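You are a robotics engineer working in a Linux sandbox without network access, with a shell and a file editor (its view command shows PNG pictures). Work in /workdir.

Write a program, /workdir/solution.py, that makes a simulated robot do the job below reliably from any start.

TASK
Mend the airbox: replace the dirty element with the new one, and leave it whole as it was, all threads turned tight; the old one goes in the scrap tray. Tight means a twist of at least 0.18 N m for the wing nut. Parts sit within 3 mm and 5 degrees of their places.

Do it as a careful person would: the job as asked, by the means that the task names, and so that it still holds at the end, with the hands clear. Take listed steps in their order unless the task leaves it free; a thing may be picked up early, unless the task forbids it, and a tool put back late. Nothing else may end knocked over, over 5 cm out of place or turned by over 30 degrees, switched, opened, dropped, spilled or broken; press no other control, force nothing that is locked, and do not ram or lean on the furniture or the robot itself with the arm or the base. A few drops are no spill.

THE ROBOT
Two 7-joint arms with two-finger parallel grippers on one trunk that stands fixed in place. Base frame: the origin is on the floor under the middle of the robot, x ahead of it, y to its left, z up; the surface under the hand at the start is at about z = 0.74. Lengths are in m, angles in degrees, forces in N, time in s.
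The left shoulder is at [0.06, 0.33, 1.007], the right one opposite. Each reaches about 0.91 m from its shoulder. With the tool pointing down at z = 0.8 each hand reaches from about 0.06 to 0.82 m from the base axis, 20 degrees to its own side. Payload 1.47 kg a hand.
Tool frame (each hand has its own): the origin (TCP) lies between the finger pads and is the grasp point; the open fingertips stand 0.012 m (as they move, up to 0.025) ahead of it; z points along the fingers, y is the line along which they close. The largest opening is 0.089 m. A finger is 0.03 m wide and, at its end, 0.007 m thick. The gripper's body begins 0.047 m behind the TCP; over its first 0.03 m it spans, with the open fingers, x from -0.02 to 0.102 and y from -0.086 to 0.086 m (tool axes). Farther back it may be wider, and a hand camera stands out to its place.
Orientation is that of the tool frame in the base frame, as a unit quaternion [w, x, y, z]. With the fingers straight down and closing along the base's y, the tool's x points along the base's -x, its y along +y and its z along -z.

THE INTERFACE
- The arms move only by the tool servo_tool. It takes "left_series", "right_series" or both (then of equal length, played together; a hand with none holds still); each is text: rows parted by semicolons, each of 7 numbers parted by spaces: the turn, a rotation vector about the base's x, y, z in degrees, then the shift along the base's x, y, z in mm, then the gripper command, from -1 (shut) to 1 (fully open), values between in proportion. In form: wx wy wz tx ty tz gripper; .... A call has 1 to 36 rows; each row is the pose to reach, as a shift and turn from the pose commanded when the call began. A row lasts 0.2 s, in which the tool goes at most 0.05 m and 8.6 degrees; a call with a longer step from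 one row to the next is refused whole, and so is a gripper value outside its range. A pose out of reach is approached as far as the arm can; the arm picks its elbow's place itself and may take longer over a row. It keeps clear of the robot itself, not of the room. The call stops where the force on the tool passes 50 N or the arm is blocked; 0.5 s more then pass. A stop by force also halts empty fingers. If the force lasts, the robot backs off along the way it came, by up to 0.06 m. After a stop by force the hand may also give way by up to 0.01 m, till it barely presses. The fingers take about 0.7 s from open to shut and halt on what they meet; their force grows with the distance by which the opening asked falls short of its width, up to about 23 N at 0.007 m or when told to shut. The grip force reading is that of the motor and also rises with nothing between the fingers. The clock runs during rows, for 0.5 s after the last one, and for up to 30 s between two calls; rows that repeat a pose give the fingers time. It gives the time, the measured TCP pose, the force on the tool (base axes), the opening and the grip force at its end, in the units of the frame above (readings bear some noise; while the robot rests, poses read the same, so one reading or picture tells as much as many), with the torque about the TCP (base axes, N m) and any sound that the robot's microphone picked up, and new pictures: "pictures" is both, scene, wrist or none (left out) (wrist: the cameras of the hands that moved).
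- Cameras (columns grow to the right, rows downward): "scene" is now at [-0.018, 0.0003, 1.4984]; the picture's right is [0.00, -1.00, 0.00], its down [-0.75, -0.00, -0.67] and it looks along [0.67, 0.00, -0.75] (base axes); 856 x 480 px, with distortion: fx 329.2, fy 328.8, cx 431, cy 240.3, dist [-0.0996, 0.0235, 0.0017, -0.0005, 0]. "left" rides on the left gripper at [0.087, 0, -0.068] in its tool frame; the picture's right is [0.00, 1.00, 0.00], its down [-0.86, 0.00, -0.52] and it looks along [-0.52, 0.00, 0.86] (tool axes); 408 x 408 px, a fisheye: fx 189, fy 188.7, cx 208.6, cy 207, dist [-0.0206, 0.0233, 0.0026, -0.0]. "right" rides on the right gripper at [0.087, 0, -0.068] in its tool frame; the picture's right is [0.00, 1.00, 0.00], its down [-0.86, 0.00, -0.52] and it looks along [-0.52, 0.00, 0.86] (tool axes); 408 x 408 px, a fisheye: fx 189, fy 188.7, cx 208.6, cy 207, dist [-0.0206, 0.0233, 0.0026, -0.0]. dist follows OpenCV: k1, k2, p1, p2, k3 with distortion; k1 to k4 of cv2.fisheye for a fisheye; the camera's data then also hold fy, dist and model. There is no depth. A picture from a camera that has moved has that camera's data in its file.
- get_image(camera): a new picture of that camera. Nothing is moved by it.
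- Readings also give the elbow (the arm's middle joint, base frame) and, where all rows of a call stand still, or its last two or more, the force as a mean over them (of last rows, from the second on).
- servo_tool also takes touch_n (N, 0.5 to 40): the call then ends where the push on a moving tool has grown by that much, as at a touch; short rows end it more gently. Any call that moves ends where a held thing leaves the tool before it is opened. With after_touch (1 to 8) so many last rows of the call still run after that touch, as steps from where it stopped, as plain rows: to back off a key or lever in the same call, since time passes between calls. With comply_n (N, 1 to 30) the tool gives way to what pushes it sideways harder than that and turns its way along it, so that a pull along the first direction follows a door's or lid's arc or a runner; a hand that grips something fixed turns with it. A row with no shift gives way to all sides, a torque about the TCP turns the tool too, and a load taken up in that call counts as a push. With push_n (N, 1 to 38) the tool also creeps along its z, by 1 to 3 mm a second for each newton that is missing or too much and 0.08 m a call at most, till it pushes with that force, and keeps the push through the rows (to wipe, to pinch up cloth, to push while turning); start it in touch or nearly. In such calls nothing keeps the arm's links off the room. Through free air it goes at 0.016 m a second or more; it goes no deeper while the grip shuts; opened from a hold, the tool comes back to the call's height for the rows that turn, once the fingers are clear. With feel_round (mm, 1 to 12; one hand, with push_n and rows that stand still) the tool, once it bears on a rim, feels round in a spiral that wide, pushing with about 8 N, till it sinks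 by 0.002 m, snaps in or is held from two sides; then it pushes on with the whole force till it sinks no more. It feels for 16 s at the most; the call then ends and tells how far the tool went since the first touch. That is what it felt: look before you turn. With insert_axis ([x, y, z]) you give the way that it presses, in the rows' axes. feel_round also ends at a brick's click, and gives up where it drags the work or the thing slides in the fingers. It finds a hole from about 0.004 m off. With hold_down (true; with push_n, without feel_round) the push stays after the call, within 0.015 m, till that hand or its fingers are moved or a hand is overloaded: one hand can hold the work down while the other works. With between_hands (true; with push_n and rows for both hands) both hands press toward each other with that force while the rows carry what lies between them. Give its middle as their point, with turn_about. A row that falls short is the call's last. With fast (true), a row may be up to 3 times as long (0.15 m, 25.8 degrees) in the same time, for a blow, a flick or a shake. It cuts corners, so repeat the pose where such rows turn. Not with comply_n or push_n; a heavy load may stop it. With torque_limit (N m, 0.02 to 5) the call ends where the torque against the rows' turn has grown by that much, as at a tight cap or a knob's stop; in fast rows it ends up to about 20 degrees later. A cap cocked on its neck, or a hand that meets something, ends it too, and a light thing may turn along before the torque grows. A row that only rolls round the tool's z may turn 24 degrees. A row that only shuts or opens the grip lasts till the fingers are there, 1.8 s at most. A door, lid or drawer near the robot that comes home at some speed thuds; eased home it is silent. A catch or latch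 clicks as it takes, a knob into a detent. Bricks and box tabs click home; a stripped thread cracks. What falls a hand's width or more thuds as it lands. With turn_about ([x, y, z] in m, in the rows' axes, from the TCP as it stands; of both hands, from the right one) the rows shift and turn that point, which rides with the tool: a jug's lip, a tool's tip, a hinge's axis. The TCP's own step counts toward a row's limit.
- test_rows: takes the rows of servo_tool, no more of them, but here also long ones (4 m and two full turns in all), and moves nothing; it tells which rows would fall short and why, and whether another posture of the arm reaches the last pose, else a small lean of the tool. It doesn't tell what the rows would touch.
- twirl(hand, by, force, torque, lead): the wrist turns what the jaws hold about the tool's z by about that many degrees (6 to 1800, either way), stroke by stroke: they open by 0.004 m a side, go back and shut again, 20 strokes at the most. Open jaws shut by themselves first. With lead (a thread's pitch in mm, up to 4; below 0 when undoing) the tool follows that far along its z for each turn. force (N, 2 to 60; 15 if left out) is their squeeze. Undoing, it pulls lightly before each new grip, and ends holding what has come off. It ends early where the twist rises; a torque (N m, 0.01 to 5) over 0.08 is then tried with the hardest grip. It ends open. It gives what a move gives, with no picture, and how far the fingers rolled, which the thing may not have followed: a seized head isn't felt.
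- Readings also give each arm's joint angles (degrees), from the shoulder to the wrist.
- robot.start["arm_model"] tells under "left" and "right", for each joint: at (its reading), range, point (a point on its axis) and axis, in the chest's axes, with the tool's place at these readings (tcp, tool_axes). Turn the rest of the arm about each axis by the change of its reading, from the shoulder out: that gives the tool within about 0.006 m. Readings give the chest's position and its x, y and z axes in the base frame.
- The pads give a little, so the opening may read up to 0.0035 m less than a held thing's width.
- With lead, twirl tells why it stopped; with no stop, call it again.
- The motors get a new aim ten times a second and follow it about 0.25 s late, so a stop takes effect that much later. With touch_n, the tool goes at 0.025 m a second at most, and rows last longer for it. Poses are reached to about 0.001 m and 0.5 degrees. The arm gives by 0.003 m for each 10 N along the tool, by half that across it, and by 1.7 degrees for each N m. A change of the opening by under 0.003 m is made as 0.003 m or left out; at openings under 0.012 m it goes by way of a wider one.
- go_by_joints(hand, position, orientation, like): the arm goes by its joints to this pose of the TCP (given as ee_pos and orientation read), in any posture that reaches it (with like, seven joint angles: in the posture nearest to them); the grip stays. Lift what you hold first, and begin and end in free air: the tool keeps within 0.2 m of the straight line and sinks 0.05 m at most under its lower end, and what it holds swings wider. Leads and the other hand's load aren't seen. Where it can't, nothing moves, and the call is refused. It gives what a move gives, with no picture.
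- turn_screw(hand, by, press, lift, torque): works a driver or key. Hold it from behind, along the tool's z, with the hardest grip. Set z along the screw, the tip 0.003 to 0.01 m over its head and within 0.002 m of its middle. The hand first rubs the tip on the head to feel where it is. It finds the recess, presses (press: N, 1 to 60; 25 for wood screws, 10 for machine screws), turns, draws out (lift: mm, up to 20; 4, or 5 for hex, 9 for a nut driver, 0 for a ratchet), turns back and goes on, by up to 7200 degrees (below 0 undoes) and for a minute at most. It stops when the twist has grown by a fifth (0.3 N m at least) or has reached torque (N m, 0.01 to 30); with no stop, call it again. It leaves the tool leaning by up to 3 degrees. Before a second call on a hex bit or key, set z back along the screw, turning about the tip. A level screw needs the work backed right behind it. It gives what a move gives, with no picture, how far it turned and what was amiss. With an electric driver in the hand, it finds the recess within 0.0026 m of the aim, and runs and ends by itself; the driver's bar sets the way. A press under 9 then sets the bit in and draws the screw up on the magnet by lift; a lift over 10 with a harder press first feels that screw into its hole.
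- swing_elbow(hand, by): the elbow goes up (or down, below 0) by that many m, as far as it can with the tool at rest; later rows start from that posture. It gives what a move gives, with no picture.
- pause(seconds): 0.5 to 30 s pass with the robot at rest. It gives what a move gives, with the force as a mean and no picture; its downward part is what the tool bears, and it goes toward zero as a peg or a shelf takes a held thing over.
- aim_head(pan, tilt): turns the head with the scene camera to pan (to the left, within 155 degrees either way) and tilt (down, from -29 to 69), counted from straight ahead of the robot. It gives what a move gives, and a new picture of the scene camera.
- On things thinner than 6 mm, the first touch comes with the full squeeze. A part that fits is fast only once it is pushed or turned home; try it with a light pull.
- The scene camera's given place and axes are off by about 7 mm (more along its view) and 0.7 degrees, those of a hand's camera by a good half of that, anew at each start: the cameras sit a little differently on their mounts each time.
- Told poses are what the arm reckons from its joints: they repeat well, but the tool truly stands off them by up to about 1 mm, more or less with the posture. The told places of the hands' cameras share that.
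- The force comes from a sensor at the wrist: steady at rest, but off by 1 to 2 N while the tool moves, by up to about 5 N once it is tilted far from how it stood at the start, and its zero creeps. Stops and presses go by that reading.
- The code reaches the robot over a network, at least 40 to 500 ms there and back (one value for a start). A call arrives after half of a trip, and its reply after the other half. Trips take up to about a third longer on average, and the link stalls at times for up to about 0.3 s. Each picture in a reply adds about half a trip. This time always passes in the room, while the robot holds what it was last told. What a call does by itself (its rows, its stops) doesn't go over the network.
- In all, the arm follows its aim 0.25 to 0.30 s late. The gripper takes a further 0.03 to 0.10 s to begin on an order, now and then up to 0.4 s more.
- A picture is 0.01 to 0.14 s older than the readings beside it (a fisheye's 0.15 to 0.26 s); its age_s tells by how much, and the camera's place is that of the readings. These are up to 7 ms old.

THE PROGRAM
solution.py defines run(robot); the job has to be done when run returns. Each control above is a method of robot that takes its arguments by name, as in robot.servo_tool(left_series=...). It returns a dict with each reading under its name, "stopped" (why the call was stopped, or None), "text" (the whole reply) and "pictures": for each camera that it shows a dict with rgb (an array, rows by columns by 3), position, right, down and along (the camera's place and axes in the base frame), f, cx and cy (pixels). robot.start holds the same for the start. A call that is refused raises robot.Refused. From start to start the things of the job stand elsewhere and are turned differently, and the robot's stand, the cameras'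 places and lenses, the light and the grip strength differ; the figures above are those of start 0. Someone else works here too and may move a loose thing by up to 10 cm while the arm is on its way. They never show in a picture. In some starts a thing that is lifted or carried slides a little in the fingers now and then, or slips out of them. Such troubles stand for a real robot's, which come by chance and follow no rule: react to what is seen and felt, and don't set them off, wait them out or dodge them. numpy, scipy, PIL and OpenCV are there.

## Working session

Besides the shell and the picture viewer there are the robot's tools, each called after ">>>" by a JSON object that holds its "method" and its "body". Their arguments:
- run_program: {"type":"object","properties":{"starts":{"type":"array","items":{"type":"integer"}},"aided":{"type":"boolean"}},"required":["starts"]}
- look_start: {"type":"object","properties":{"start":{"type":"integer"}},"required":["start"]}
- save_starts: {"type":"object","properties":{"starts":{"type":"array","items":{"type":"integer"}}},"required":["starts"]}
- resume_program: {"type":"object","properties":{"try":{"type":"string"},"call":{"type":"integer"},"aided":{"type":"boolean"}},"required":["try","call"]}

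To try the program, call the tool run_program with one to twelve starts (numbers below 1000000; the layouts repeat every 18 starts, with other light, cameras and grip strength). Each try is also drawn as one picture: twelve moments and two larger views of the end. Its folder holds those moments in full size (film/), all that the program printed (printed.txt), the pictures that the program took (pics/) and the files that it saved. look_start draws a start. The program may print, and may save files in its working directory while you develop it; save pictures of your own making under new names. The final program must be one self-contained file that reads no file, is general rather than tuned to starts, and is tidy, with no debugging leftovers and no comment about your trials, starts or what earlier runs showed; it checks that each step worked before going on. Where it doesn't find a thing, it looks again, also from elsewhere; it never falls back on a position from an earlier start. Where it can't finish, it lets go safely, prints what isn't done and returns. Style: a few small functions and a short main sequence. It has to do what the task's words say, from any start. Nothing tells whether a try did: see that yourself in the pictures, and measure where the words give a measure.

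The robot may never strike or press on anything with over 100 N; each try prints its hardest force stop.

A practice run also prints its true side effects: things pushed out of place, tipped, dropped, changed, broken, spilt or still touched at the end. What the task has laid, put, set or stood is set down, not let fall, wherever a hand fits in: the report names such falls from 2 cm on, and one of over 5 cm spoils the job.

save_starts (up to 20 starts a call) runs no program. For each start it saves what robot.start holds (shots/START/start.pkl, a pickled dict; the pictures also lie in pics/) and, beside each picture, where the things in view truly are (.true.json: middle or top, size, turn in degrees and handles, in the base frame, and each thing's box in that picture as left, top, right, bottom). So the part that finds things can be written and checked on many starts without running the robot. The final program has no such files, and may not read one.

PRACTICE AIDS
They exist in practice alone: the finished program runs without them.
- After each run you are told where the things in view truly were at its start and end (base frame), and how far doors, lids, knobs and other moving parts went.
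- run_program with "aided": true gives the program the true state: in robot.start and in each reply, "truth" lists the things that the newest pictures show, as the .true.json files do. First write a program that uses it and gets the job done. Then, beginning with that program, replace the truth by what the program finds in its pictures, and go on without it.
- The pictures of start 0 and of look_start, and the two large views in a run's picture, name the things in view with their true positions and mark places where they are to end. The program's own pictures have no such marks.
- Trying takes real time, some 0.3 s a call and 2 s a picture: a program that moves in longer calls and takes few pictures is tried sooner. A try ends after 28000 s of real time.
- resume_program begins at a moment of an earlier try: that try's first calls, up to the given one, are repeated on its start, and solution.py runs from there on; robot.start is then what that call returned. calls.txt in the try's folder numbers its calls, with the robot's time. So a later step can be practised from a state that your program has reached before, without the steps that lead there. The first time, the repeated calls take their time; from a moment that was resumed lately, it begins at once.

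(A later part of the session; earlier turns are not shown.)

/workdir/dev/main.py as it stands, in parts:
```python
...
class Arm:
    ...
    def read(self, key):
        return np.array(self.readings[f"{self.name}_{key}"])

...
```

View /workdir/runs/038_start5/film.png

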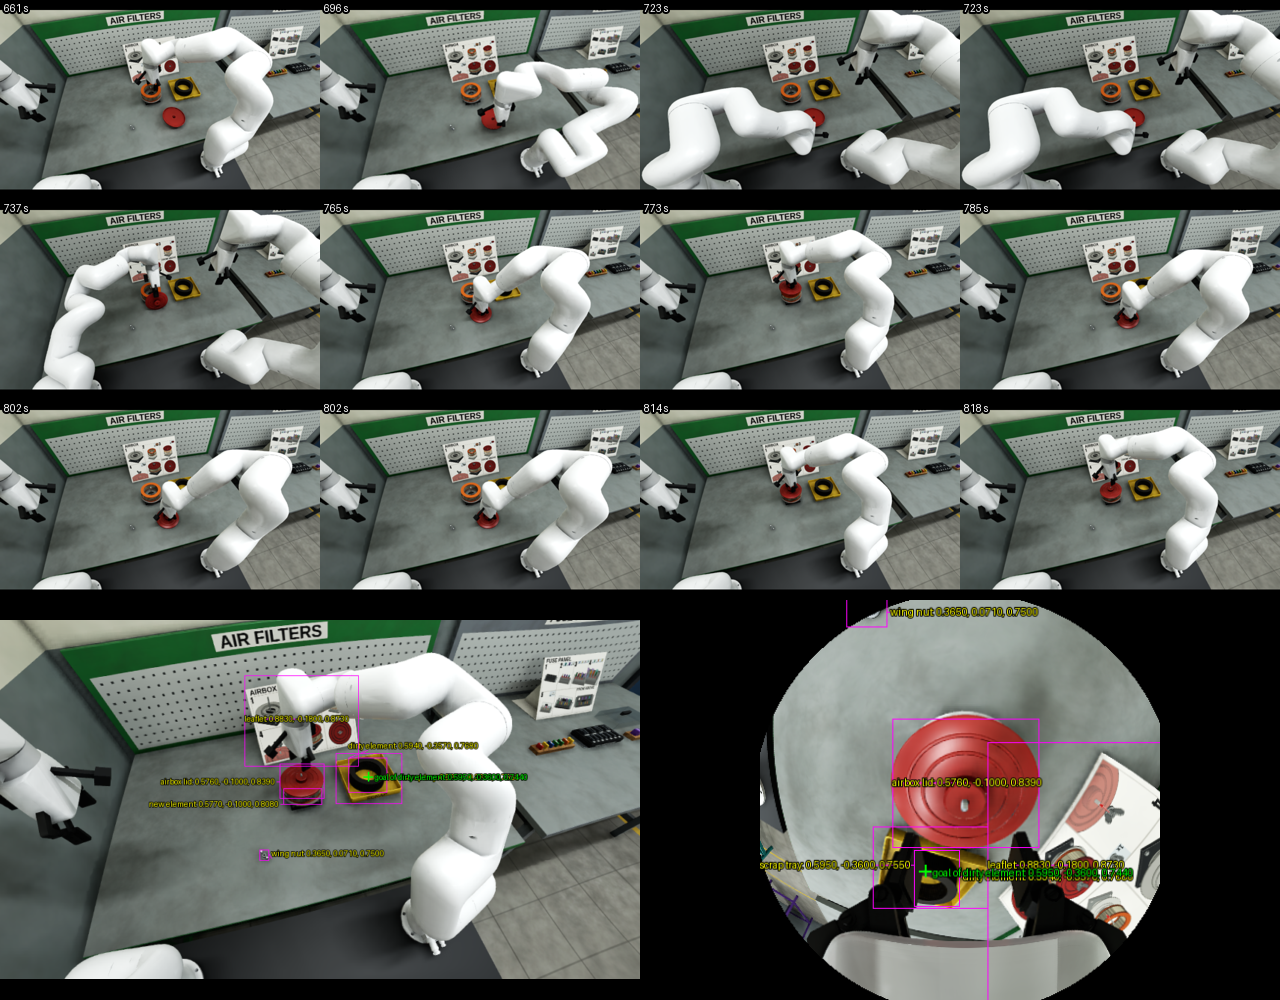

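```bash
cd /workdir; python3 dev/mkres.py 034_start13 'persist(shop,fit,shop.lid)'; sed -n 255,260p runs/034_start13/calls.txt
```

```text
255 553.7 s servo_tool
256 556.2 s servo_tool
257 558.2 s servo_tool
258 560.2 s pause
259 560.5 s get_image
260 562.0 s servo_tool
```

>>> {"method": "resume_program", "body": {"try": "034_start13", "call": 258, "aided": true}}

```text
start 13: the program ran to its end; ended at 637 s after 40 calls; force stops 0; side effects: none; picture: runs/039_start13/film.png
truly, at the start (base frame, m): new element middle [0.532, 0.268, 0.764], turned 39.0 degrees; airbox lid middle [0.575, 0.05, 0.839], turned -90.0 degrees; wing nut middle [0.575, 0.05, 0.861], turned -90.0 degrees; dirty element middle [0.575, 0.05, 0.808], turned -90.0 degrees; scrap tray top [0.595, -0.21, 0.744], turned -90.0 degrees; scrap tray middle [0.595, -0.21, 0.755], turned -90.0 degrees
truly, at the end (base frame, m): new element middle [0.576, 0.05, 0.808], turned 19.0 degrees; airbox lid middle [0.575, 0.051, 0.839], turned 106.0 degrees; wing nut middle [0.335, 0.172, 0.75], turned -30.0 degrees; dirty element middle [0.595, -0.21, 0.768], turned -114.0 degrees; scrap tray top [0.595, -0.21, 0.744], turned -90.0 degrees; leaflet middle [0.827, 0.058, 0.873], turned -85.0 degrees; scrap tray middle [0.595, -0.21, 0.755], turned -90.0 degrees
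True
```

```bash
cd /workdir; cp dev/main.py dev/main_040.py; cp dev/main.py solution.py; python3 -m pyflakes solution.py 2>&1 | head; python3 -c "import ast;ast.parse(open('solution.py').read());print('ok')"; awk 'length>120' solution.py | wc -l; grep -nE "truth|open\(|_log|harness" solution.py; sed -n '/^def turn_over/,/^# The wing nut/p' solution.py
```

```text
python3.13: No module named pyflakes
ok
0
def turn_over(shop, arm, lid):
    """Pinches the rim of a lid that lies upside down, and leans it on the airbox with the knob outward."""
    yaw = max(arm.facing(lid.foot) + np.arange(-30, 31, 10),
              key=lambda yaw: room(shop, lid, lid.foot + 0.13 * heading(yaw + 90 * arm.side)))
    out = heading(yaw + 90 * arm.side)
    point = arm.over(lid.foot + (lid.outer - 0.01) * out, 0.037)
    arm.travel(point + 0.03 * out + 0.1 * UP, yaw, 0.04)
    for offset in (0.03, 0):
        if arm.go(point + offset * out, yaw, cant=45, step=0.005, touch_n=5):
            raise Mishap("there is no room for the fingers at the lid's rim")
    arm.jaws(0)
    arm.go(arm.over(lid.foot, 0.25), yaw, step=0.015)
    if arm.read("opening") < 0.003:
        raise Mishap("the fingers missed the lid's rim")
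    lid.foot, yaw = arm.axis - [0.09, 0, 0], 90 * arm.side
    try:
        arm.go(arm.axis + [-0.057, 0, 0.22], yaw, cant=-25, step=0.02)
    finally:
        arm.go(arm.aim - 0.1 * UP, yaw, cant=-25, step=0.003, touch_n=3)
        arm.release()


# The wing nut
```

>>> {"method": "run_program", "body": {"starts": [112,113,114,115,116,117,118,119,120,121,122,123]}}

```text
start 112: the program ran to its end; ended at 604 s after 271 calls; force stops 0; side effects: none; picture: runs/040_start112/film.png
truly, at the start (base frame, m): new element middle [0.512, 0.423, 0.764], turned -97.0 degrees; airbox lid middle [0.575, 0.05, 0.839], turned -90.0 degrees; wing nut middle [0.575, 0.05, 0.861], turned -90.0 degrees; dirty element middle [0.575, 0.05, 0.808], turned -90.0 degrees; scrap tray top [0.595, -0.21, 0.744], turned -90.0 degrees; scrap tray middle [0.595, -0.21, 0.755], turned -90.0 degrees
truly, at the end (base frame, m): new element middle [0.576, 0.05, 0.808], turned -137.0 degrees; airbox lid middle [0.575, 0.049, 0.839], turned -89.0 degrees; wing nut middle [0.575, 0.05, 0.861], turned 144.0 degrees; dirty element middle [0.594, -0.21, 0.768], turned -113.0 degrees; scrap tray top [0.595, -0.21, 0.744], turned -90.0 degrees
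The airbox is mended.

start 113: the program ran to its end; ended at 624 s after 270 calls; force stops 0; side effects: none; picture: runs/040_start113/film.png
truly, at the start (base frame, m): new element middle [0.569, 0.103, 0.764], turned -56.0 degrees; airbox lid middle [0.575, -0.1, 0.839], turned -90.0 degrees; wing nut middle [0.575, -0.1, 0.861], turned -90.0 degrees; dirty element middle [0.575, -0.1, 0.808], turned -90.0 degrees; scrap tray top [0.595, -0.36, 0.744], turned -90.0 degrees
truly, at the end (base frame, m): new element middle [0.576, -0.099, 0.808], turned -73.0 degrees; airbox lid middle [0.575, -0.1, 0.839], turned -91.0 degrees; wing nut middle [0.575, -0.1, 0.861], turned -156.0 degrees; dirty element middle [0.596, -0.361, 0.768], turned -117.0 degrees; scrap tray top [0.595, -0.36, 0.744], turned -90.0 degrees; scrap tray middle [0.595, -0.36, 0.755], turned -90.0 degrees
The airbox is mended.

start 114: the program ran to its end; ended at 632 s after 271 calls; force stops 0; side effects: none; picture: runs/040_start114/film.png
truly, at the start (base frame, m): new element middle [0.564, 0.325, 0.764], turned 38.0 degrees; airbox lid middle [0.675, 0.1, 0.839], turned -90.0 degrees; wing nut middle [0.675, 0.1, 0.861], turned -90.0 degrees; dirty element middle [0.675, 0.1, 0.808], turned -90.0 degrees; scrap tray top [0.695, -0.16, 0.744], turned -90.0 degrees
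truly, at the end (base frame, m): new element middle [0.675, 0.1, 0.808], turned 20.0 degrees; airbox lid middle [0.675, 0.099, 0.839], turned -89.0 degrees; wing nut middle [0.675, 0.1, 0.861], turned 144.0 degrees; dirty element middle [0.693, -0.157, 0.768], turned -109.0 degrees; scrap tray top [0.695, -0.16, 0.744], turned -90.0 degrees
Trying again: the wing nut slipped out of the fingers
The airbox is mended.

start 115: the program ran to its end; ended at 657 s after 272 calls; force stops 0; side effects: none; picture: runs/040_start115/film.png
truly, at the start (base frame, m): new element middle [0.594, 0.281, 0.764], turned -97.0 degrees; airbox lid middle [0.625, 0.05, 0.839], turned -90.0 degrees; wing nut middle [0.625, 0.05, 0.861], turned -90.0 degrees; dirty element middle [0.625, 0.05, 0.808], turned -90.0 degrees; scrap tray top [0.645, -0.21, 0.744], turned -90.0 degrees
truly, at the end (base frame, m): new element middle [0.626, 0.05, 0.808], turned -118.0 degrees; airbox lid middle [0.625, 0.049, 0.839], turned -89.0 degrees; wing nut middle [0.625, 0.05, 0.861], turned 144.0 degrees; dirty element middle [0.644, -0.208, 0.768], turned -112.0 degrees; scrap tray top [0.645, -0.21, 0.744], turned -90.0 degrees
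The airbox is mended.

start 116: the program ran to its end; ended at 628 s after 271 calls; force stops 0; side effects: none; picture: runs/040_start116/film.png
truly, at the start (base frame, m): new element middle [0.729, 0.397, 0.764], turned -30.0 degrees; airbox lid middle [0.675, 0.1, 0.839], turned -90.0 degrees; wing nut middle [0.675, 0.1, 0.861], turned -90.0 degrees; dirty element middle [0.675, 0.1, 0.808], turned -90.0 degrees; scrap tray top [0.695, -0.16, 0.744], turned -90.0 degrees
truly, at the end (base frame, m): new element middle [0.675, 0.1, 0.808], turned -57.0 degrees; airbox lid middle [0.675, 0.099, 0.839], turned -90.0 degrees; wing nut middle [0.675, 0.1, 0.861], turned 144.0 degrees; dirty element middle [0.694, -0.161, 0.768], turned -109.0 degrees; scrap tray top [0.695, -0.16, 0.744], turned -90.0 degrees
The airbox is mended.

start 117: the program ran to its end; ended at 639 s after 287 calls; force stops 0; side effects: none; picture: runs/040_start117/film.png
truly, at the start (base frame, m): new element middle [0.406, 0.269, 0.764], turned 87.0 degrees; airbox lid middle [0.575, 0.1, 0.839], turned -90.0 degrees; wing nut middle [0.575, 0.1, 0.861], turned -90.0 degrees; dirty element middle [0.575, 0.1, 0.808], turned -90.0 degrees; scrap tray top [0.595, -0.16, 0.744], turned -90.0 degrees; scrap tray middle [0.595, -0.16, 0.755], turned -90.0 degrees
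truly, at the end (base frame, m): new element middle [0.575, 0.1, 0.808], turned 74.0 degrees; airbox lid middle [0.575, 0.099, 0.839], turned -84.0 degrees; wing nut middle [0.575, 0.1, 0.861], turned 101.0 degrees; dirty element middle [0.591, -0.158, 0.768], turned -112.0 degrees; scrap tray top [0.595, -0.16, 0.744], turned -90.0 degrees
Trying again: the new element slipped out of the fingers
The airbox is mended.

start 118: the program ran to its end; ended at 636 s after 276 calls; force stops 0; side effects: none; picture: runs/040_start118/film.png
truly, at the start (base frame, m): new element middle [0.476, 0.224, 0.764], turned 98.0 degrees; airbox lid middle [0.575, 0.0, 0.839], turned -90.0 degrees; wing nut middle [0.575, 0.0, 0.861], turned -90.0 degrees; dirty element middle [0.575, 0.0, 0.808], turned -90.0 degrees; scrap tray top [0.595, -0.26, 0.744], turned -90.0 degrees
truly, at the end (base frame, m): new element middle [0.575, 0.0, 0.808], turned 80.0 degrees; airbox lid middle [0.575, 0.0, 0.839], turned -87.0 degrees; wing nut middle [0.575, 0.0, 0.861], turned 129.0 degrees; dirty element middle [0.595, -0.257, 0.768], turned -115.0 degrees; scrap tray top [0.595, -0.26, 0.744], turned -90.0 degrees; scrap tray middle [0.595, -0.26, 0.755], turned -90.0 degrees
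The airbox is mended.

start 119: the program ran to its end; ended at 704 s after 276 calls; force stops 0; side effects: none; picture: runs/040_start119/film.png
truly, at the start (base frame, m): new element middle [0.591, 0.254, 0.764], turned -47.0 degrees; airbox lid middle [0.575, -0.05, 0.839], turned -90.0 degrees; wing nut middle [0.575, -0.05, 0.861], turned -90.0 degrees; dirty element middle [0.575, -0.05, 0.808], turned -90.0 degrees; scrap tray top [0.595, -0.31, 0.744], turned -90.0 degrees
truly, at the end (base frame, m): new element middle [0.575, -0.05, 0.808], turned -75.0 degrees; airbox lid middle [0.575, -0.05, 0.839], turned -90.0 degrees; wing nut middle [0.575, -0.05, 0.861], turned -155.0 degrees; dirty element middle [0.596, -0.309, 0.768], turned -115.0 degrees; scrap tray top [0.595, -0.31, 0.744], turned -90.0 degrees; scrap tray middle [0.595, -0.31, 0.755], turned -90.0 degrees
The airbox is mended.

start 120: the program ran to its end; ended at 645 s after 271 calls; force stops 0; side effects: none; picture: runs/040_start120/film.png
truly, at the start (base frame, m): new element middle [0.623, 0.317, 0.764], turned 42.0 degrees; airbox lid middle [0.575, 0.05, 0.839], turned -90.0 degrees; wing nut middle [0.575, 0.05, 0.861], turned -90.0 degrees; dirty element middle [0.575, 0.05, 0.808], turned -90.0 degrees; scrap tray top [0.595, -0.21, 0.744], turned -90.0 degrees; scrap tray middle [0.595, -0.21, 0.755], turned -90.0 degrees
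truly, at the end (base frame, m): new element middle [0.575, 0.051, 0.808], turned 15.0 degrees; airbox lid middle [0.574, 0.05, 0.839], turned -89.0 degrees; wing nut middle [0.575, 0.05, 0.861], turned 144.0 degrees; dirty element middle [0.594, -0.21, 0.768], turned -113.0 degrees; scrap tray top [0.595, -0.21, 0.744], turned -90.0 degrees
The airbox is mended.

start 121: the program ran to its end; ended at 643 s after 276 calls; force stops 0; side effects: none; picture: runs/040_start121/film.png
truly, at the start (base frame, m): new element middle [0.532, 0.268, 0.764], turned 39.0 degrees; airbox lid middle [0.575, 0.05, 0.839], turned -90.0 degrees; wing nut middle [0.575, 0.05, 0.861], turned -90.0 degrees; dirty element middle [0.575, 0.05, 0.808], turned -90.0 degrees; scrap tray top [0.595, -0.21, 0.744], turned -90.0 degrees; scrap tray middle [0.595, -0.21, 0.755], turned -90.0 degrees
truly, at the end (base frame, m): new element middle [0.575, 0.049, 0.808], turned 17.0 degrees; airbox lid middle [0.574, 0.05, 0.839], turned -89.0 degrees; wing nut middle [0.575, 0.05, 0.861], turned 145.0 degrees; dirty element middle [0.596, -0.208, 0.768], turned -114.0 degrees; scrap tray top [0.595, -0.21, 0.744], turned -90.0 degrees
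The airbox is mended.

start 122: the program ran to its end; ended at 674 s after 272 calls; force stops 0; side effects: none; picture: runs/040_start122/film.png
truly, at the start (base frame, m): new element middle [0.687, 0.383, 0.764], turned -96.0 degrees; airbox lid middle [0.675, 0.1, 0.839], turned -90.0 degrees; wing nut middle [0.675, 0.1, 0.861], turned -90.0 degrees; dirty element middle [0.675, 0.1, 0.808], turned -90.0 degrees; scrap tray top [0.695, -0.16, 0.744], turned -90.0 degrees
truly, at the end (base frame, m): new element middle [0.676, 0.1, 0.808], turned -122.0 degrees; airbox lid middle [0.676, 0.1, 0.839], turned -90.0 degrees; wing nut middle [0.675, 0.1, 0.861], turned 142.0 degrees; dirty element middle [0.693, -0.158, 0.768], turned -110.0 degrees; scrap tray top [0.695, -0.16, 0.744], turned -90.0 degrees
Trying again: the wing nut slipped out of the fingers
The airbox is mended.

start 123: the program ran to its end; ended at 637 s after 282 calls; force stops 0; side effects: none; picture: runs/040_start123/film.png
truly, at the start (base frame, m): new element middle [0.628, 0.163, 0.764], turned -21.0 degrees; airbox lid middle [0.575, -0.05, 0.839], turned -90.0 degrees; wing nut middle [0.575, -0.05, 0.861], turned -90.0 degrees; dirty element middle [0.575, -0.05, 0.808], turned -90.0 degrees; scrap tray top [0.595, -0.31, 0.744], turned -90.0 degrees; scrap tray middle [0.595, -0.31, 0.755], turned -90.0 degrees
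truly, at the end (base frame, m): new element middle [0.576, -0.05, 0.808], turned -42.0 degrees; airbox lid middle [0.575, -0.05, 0.839], turned -91.0 degrees; wing nut middle [0.575, -0.05, 0.861], turned -157.0 degrees; dirty element middle [0.596, -0.309, 0.768], turned -115.0 degrees; scrap tray top [0.595, -0.31, 0.744], turned -90.0 degrees; scrap tray middle [0.595, -0.31, 0.755], turned -90.0 degrees
The airbox is mended.
```

View /workdir/runs/040_start117/film.png

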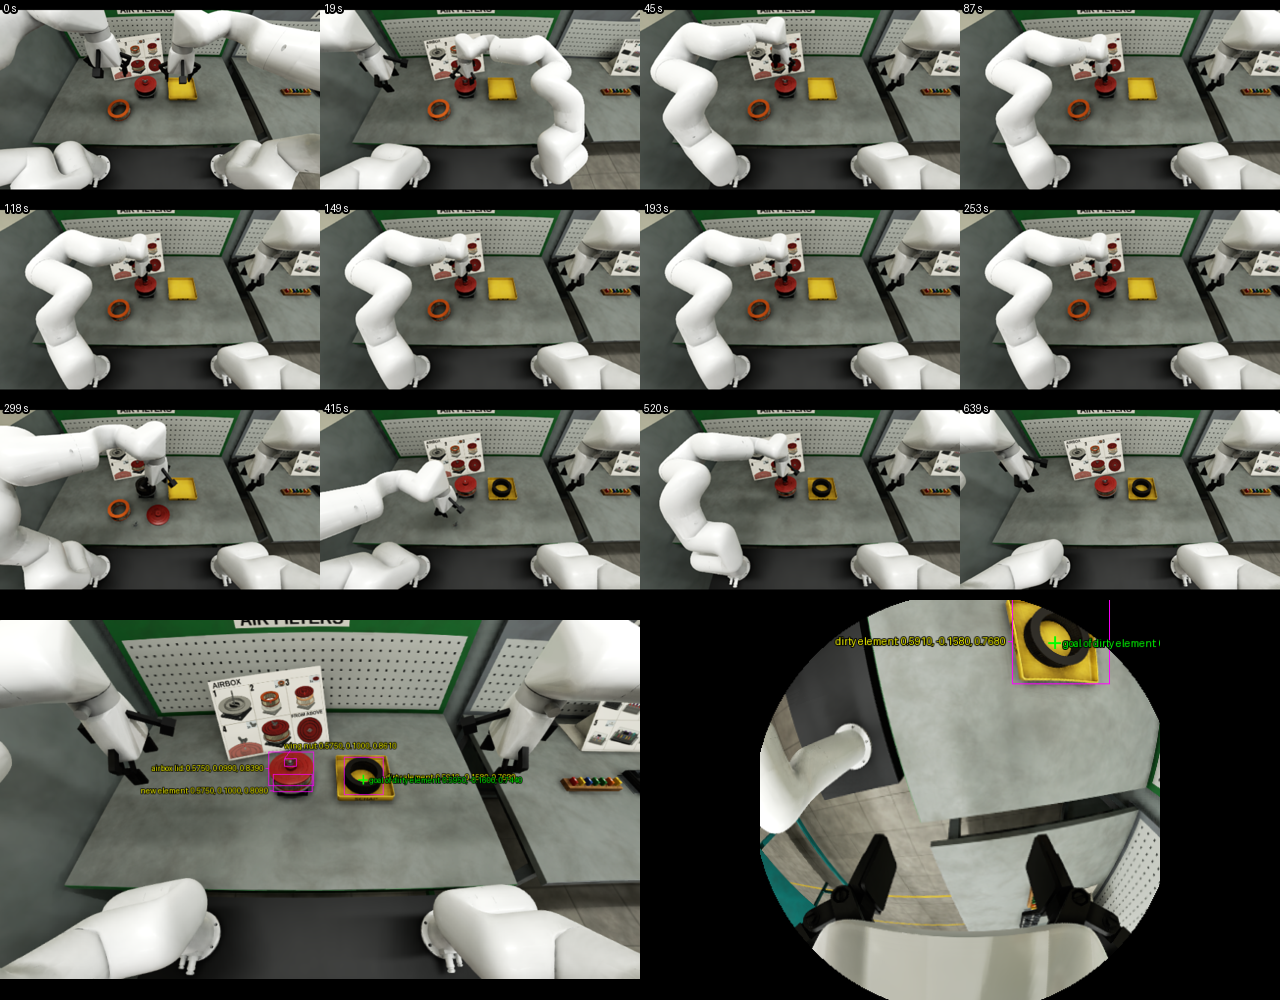

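View /workdir/runs/040_start122/film.png

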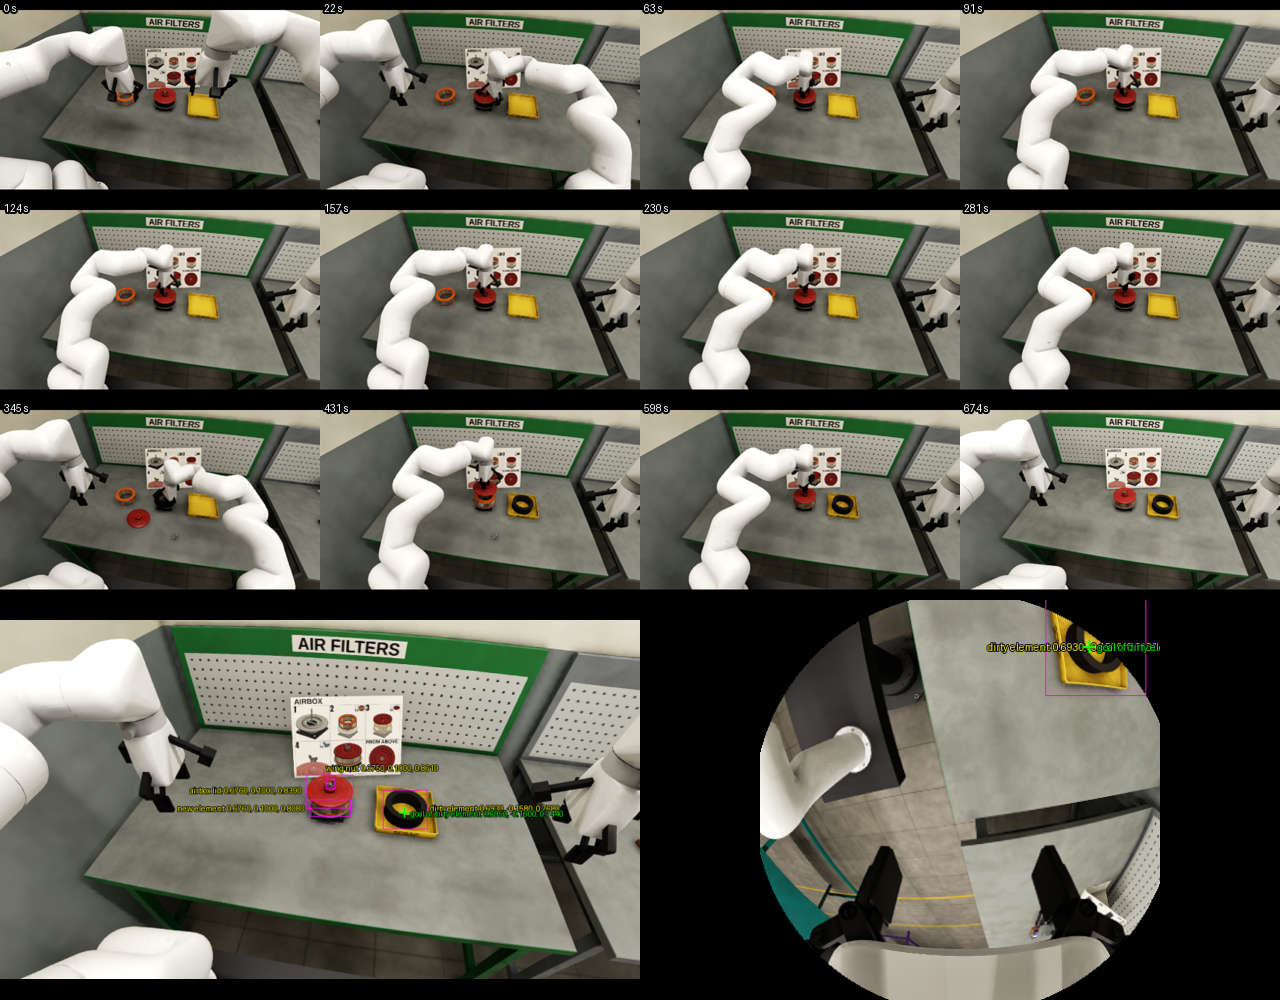

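```bash
cd /workdir; cmp solution.py dev/main_040.py && echo same; ls runs/040_start117; for s in 114 117 118 122; do echo "== $s"; cat runs/040_start$s/printed.txt; tail -14 runs/040_start$s/calls.txt | tr '\n' ';'; echo; done; ls runs/040_start117/film
```

```text
same
calls.txt
film
film.png
pics
printed.txt
solution.py
== 114
Trying again: the wing nut slipped out of the fingers
The airbox is mended.
258 601.9 s servo_tool;259 607.8 s servo_tool;260 609.1 s servo_tool;261 614.5 s servo_tool;262 616.0 s servo_tool;263 619.5 s servo_tool;264 620.5 s servo_tool;265 621.5 s servo_tool;266 622.4 s servo_tool;267 623.3 s servo_tool;268 624.7 s servo_tool;269 626.2 s servo_tool;270 629.0 s servo_tool;271 631.9 s servo_tool;
== 117
Trying again: the new element slipped out of the fingers
The airbox is mended.
274 615.2 s servo_tool;275 616.6 s servo_tool;276 621.8 s servo_tool;277 623.0 s servo_tool;278 627.6 s servo_tool;279 628.4 s servo_tool;280 629.2 s servo_tool;281 630.0 s servo_tool;282 630.8 s servo_tool;283 631.6 s servo_tool;284 632.6 s servo_tool;285 634.0 s servo_tool;286 635.9 s servo_tool;287 638.9 s servo_tool;
== 118
The airbox is mended.
263 605.9 s servo_tool;264 611.8 s servo_tool;265 613.1 s servo_tool;266 618.3 s servo_tool;267 619.6 s servo_tool;268 623.5 s servo_tool;269 624.4 s servo_tool;270 625.2 s servo_tool;271 626.1 s servo_tool;272 627.0 s servo_tool;273 628.1 s servo_tool;274 629.5 s servo_tool;275 632.2 s servo_tool;276 635.5 s servo_tool;
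== 122
Trying again: the wing nut slipped out of the fingers
The airbox is mended.
259 642.1 s servo_tool;260 648.1 s servo_tool;261 649.6 s servo_tool;262 655.1 s servo_tool;263 656.5 s servo_tool;264 660.6 s servo_tool;265 661.7 s servo_tool;266 662.8 s servo_tool;267 663.8 s servo_tool;268 664.9 s servo_tool;269 666.1 s servo_tool;270 667.8 s servo_tool;271 670.7 s servo_tool;272 673.7 s servo_tool;
00_0s.png
01_19s.png
02_45s.png
03_87s.png
04_118s.png
05_149s.png
06_193s.png
07_253s.png
08_299s.png
09_415s.png
10_520s.png
11_639s.png
```

```bash
cd /workdir; tail -8 runs/040_start113/calls.txt | tr '\n' ';'; cat > dev/probe.py <<'E'
def run(robot):
    s = robot.start
    hand = min(("left", "right"), key=lambda h: s[h + "_opening"])
    def play(row):
        return robot.servo_tool(**{hand + "_series": row})
    def nut():
        r = robot.get_image(camera=hand)
        return [t["yaw"] for t in r.get("truth") or [] if t["name"] == "wing nut" and "yaw" in t]
    print(hand, "opening", s[hand + "_opening"], "twist at the end of tightening", s[hand + "_torque"][2], nut())
    r = play("0 0 0 0 0 0 -0.4")
    print("let go", r[hand + "_torque"][2], nut())
    r = play("0 0 0 0 0 0 -1")
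    for k in range(12):
        print("turned on", k, "twist", r[hand + "_torque"][2], "nut", nut())
        if r[hand + "_torque"][2] > 0.3:
            break
        r = play("0 0 -1 0 0 0 -1;0 0 -1 0 0 0 -1")
    play("0 0 0 0 0 0 -0.4")
E
cp dev/probe.py solution.py
```

```text
263 612.0 s servo_tool;264 612.9 s servo_tool;265 613.7 s servo_tool;266 614.8 s servo_tool;267 616.3 s servo_tool;268 619.6 s servo_tool;269 622.7 s servo_tool;270 623.7 s swing_elbow;
```

>>> {"method": "resume_program", "body": {"try": "040_start117", "call": 283, "aided": true}}

```text
start 117: the program ran to its end; ended at 636 s after 8 calls; force stops 0; side effects: none; picture: runs/041_start117/film.png
truly, at the start (base frame, m): new element middle [0.406, 0.269, 0.764], turned 87.0 degrees; airbox lid middle [0.575, 0.1, 0.839], turned -90.0 degrees; wing nut middle [0.575, 0.1, 0.861], turned -90.0 degrees; dirty element middle [0.575, 0.1, 0.808], turned -90.0 degrees; scrap tray top [0.595, -0.16, 0.744], turned -90.0 degrees; scrap tray middle [0.595, -0.16, 0.755], turned -90.0 degrees
truly, at the end (base frame, m): new element middle [0.575, 0.1, 0.808], turned 74.0 degrees; airbox lid middle [0.575, 0.099, 0.839], turned -84.0 degrees; wing nut middle [0.575, 0.1, 0.861], turned 100.0 degrees; dirty element middle [0.591, -0.158, 0.768], turned -112.0 degrees; scrap tray top [0.595, -0.16, 0.744], turned -90.0 degrees; leaflet middle [0.838, 0.188, 0.873], turned -76.0 degrees; scrap tray middle [0.595, -0.16, 0.755], turned -90.0 degrees
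left opening 0.0043 twist at the end of tightening 0.5 [101.0]
let go 0.01 [101.0]
turned on 0 twist 0.26 nut [101.0]
turned on 1 twist 0.43 nut [100.0]
```

>>> {"method": "resume_program", "body": {"try": "040_start118", "call": 272, "aided": true}}

```text
start 118: the program ran to its end; ended at 632 s after 8 calls; force stops 0; side effects: none; picture: runs/042_start118/film.png
truly, at the start (base frame, m): new element middle [0.476, 0.224, 0.764], turned 98.0 degrees; airbox lid middle [0.575, 0.0, 0.839], turned -90.0 degrees; wing nut middle [0.575, 0.0, 0.861], turned -90.0 degrees; dirty element middle [0.575, 0.0, 0.808], turned -90.0 degrees; scrap tray top [0.595, -0.26, 0.744], turned -90.0 degrees
truly, at the end (base frame, m): new element middle [0.575, 0.0, 0.808], turned 80.0 degrees; airbox lid middle [0.575, 0.0, 0.839], turned -87.0 degrees; wing nut middle [0.575, 0.0, 0.861], turned 128.0 degrees; dirty element middle [0.595, -0.257, 0.768], turned -115.0 degrees; scrap tray top [0.595, -0.26, 0.744], turned -90.0 degrees; scrap tray middle [0.595, -0.26, 0.755], turned -90.0 degrees; leaflet middle [0.851, -0.118, 0.873], turned -99.0 degrees
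left opening 0.0044 twist at the end of tightening 0.43 [129.0]
let go 0.01 [129.0]
turned on 0 twist 0.23 nut [129.0]
turned on 1 twist 0.46 nut [128.0]
```

>>> {"method": "resume_program", "body": {"try": "040_start113", "call": 266, "aided": true}}

```text
start 113: the program ran to its end; ended at 621 s after 8 calls; force stops 0; side effects: none; picture: runs/043_start113/film.png
truly, at the start (base frame, m): new element middle [0.569, 0.103, 0.764], turned -56.0 degrees; airbox lid middle [0.575, -0.1, 0.839], turned -90.0 degrees; wing nut middle [0.575, -0.1, 0.861], turned -90.0 degrees; dirty element middle [0.575, -0.1, 0.808], turned -90.0 degrees; scrap tray top [0.595, -0.36, 0.744], turned -90.0 degrees
truly, at the end (base frame, m): new element middle [0.576, -0.099, 0.808], turned -73.0 degrees; airbox lid middle [0.575, -0.1, 0.839], turned -91.0 degrees; wing nut middle [0.575, -0.1, 0.861], turned -157.0 degrees; dirty element middle [0.596, -0.361, 0.768], turned -117.0 degrees; scrap tray top [0.595, -0.36, 0.744], turned -90.0 degrees; scrap tray middle [0.595, -0.36, 0.755], turned -90.0 degrees; leaflet middle [0.883, -0.18, 0.873], turned -86.0 degrees
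right opening 0.0248 twist at the end of tightening 0.02 [-156.0]
let go 0.02 [-156.0]
turned on 0 twist 0.23 nut [-156.0]
turned on 1 twist 0.44 nut [-157.0]
```

```bash
cd /workdir; cp dev/main_040.py solution.py; cmp solution.py runs/040_start117/solution.py && echo "restored, identical to the file that ran batch 040"
```

```text
restored, identical to the file that ran batch 040
```

```bash
cd /workdir; cmp solution.py runs/040_start123/solution.py && echo "identical to the tested file"; grep -cE "truth|open\(|_log" solution.py; grep -h . runs/040_start*/printed.txt | sort | uniq -c
```

```text
identical to the tested file
0
     12 The airbox is mended.
      1 Trying again: the new element slipped out of the fingers
      2 Trying again: the wing nut slipped out of the fingers
```

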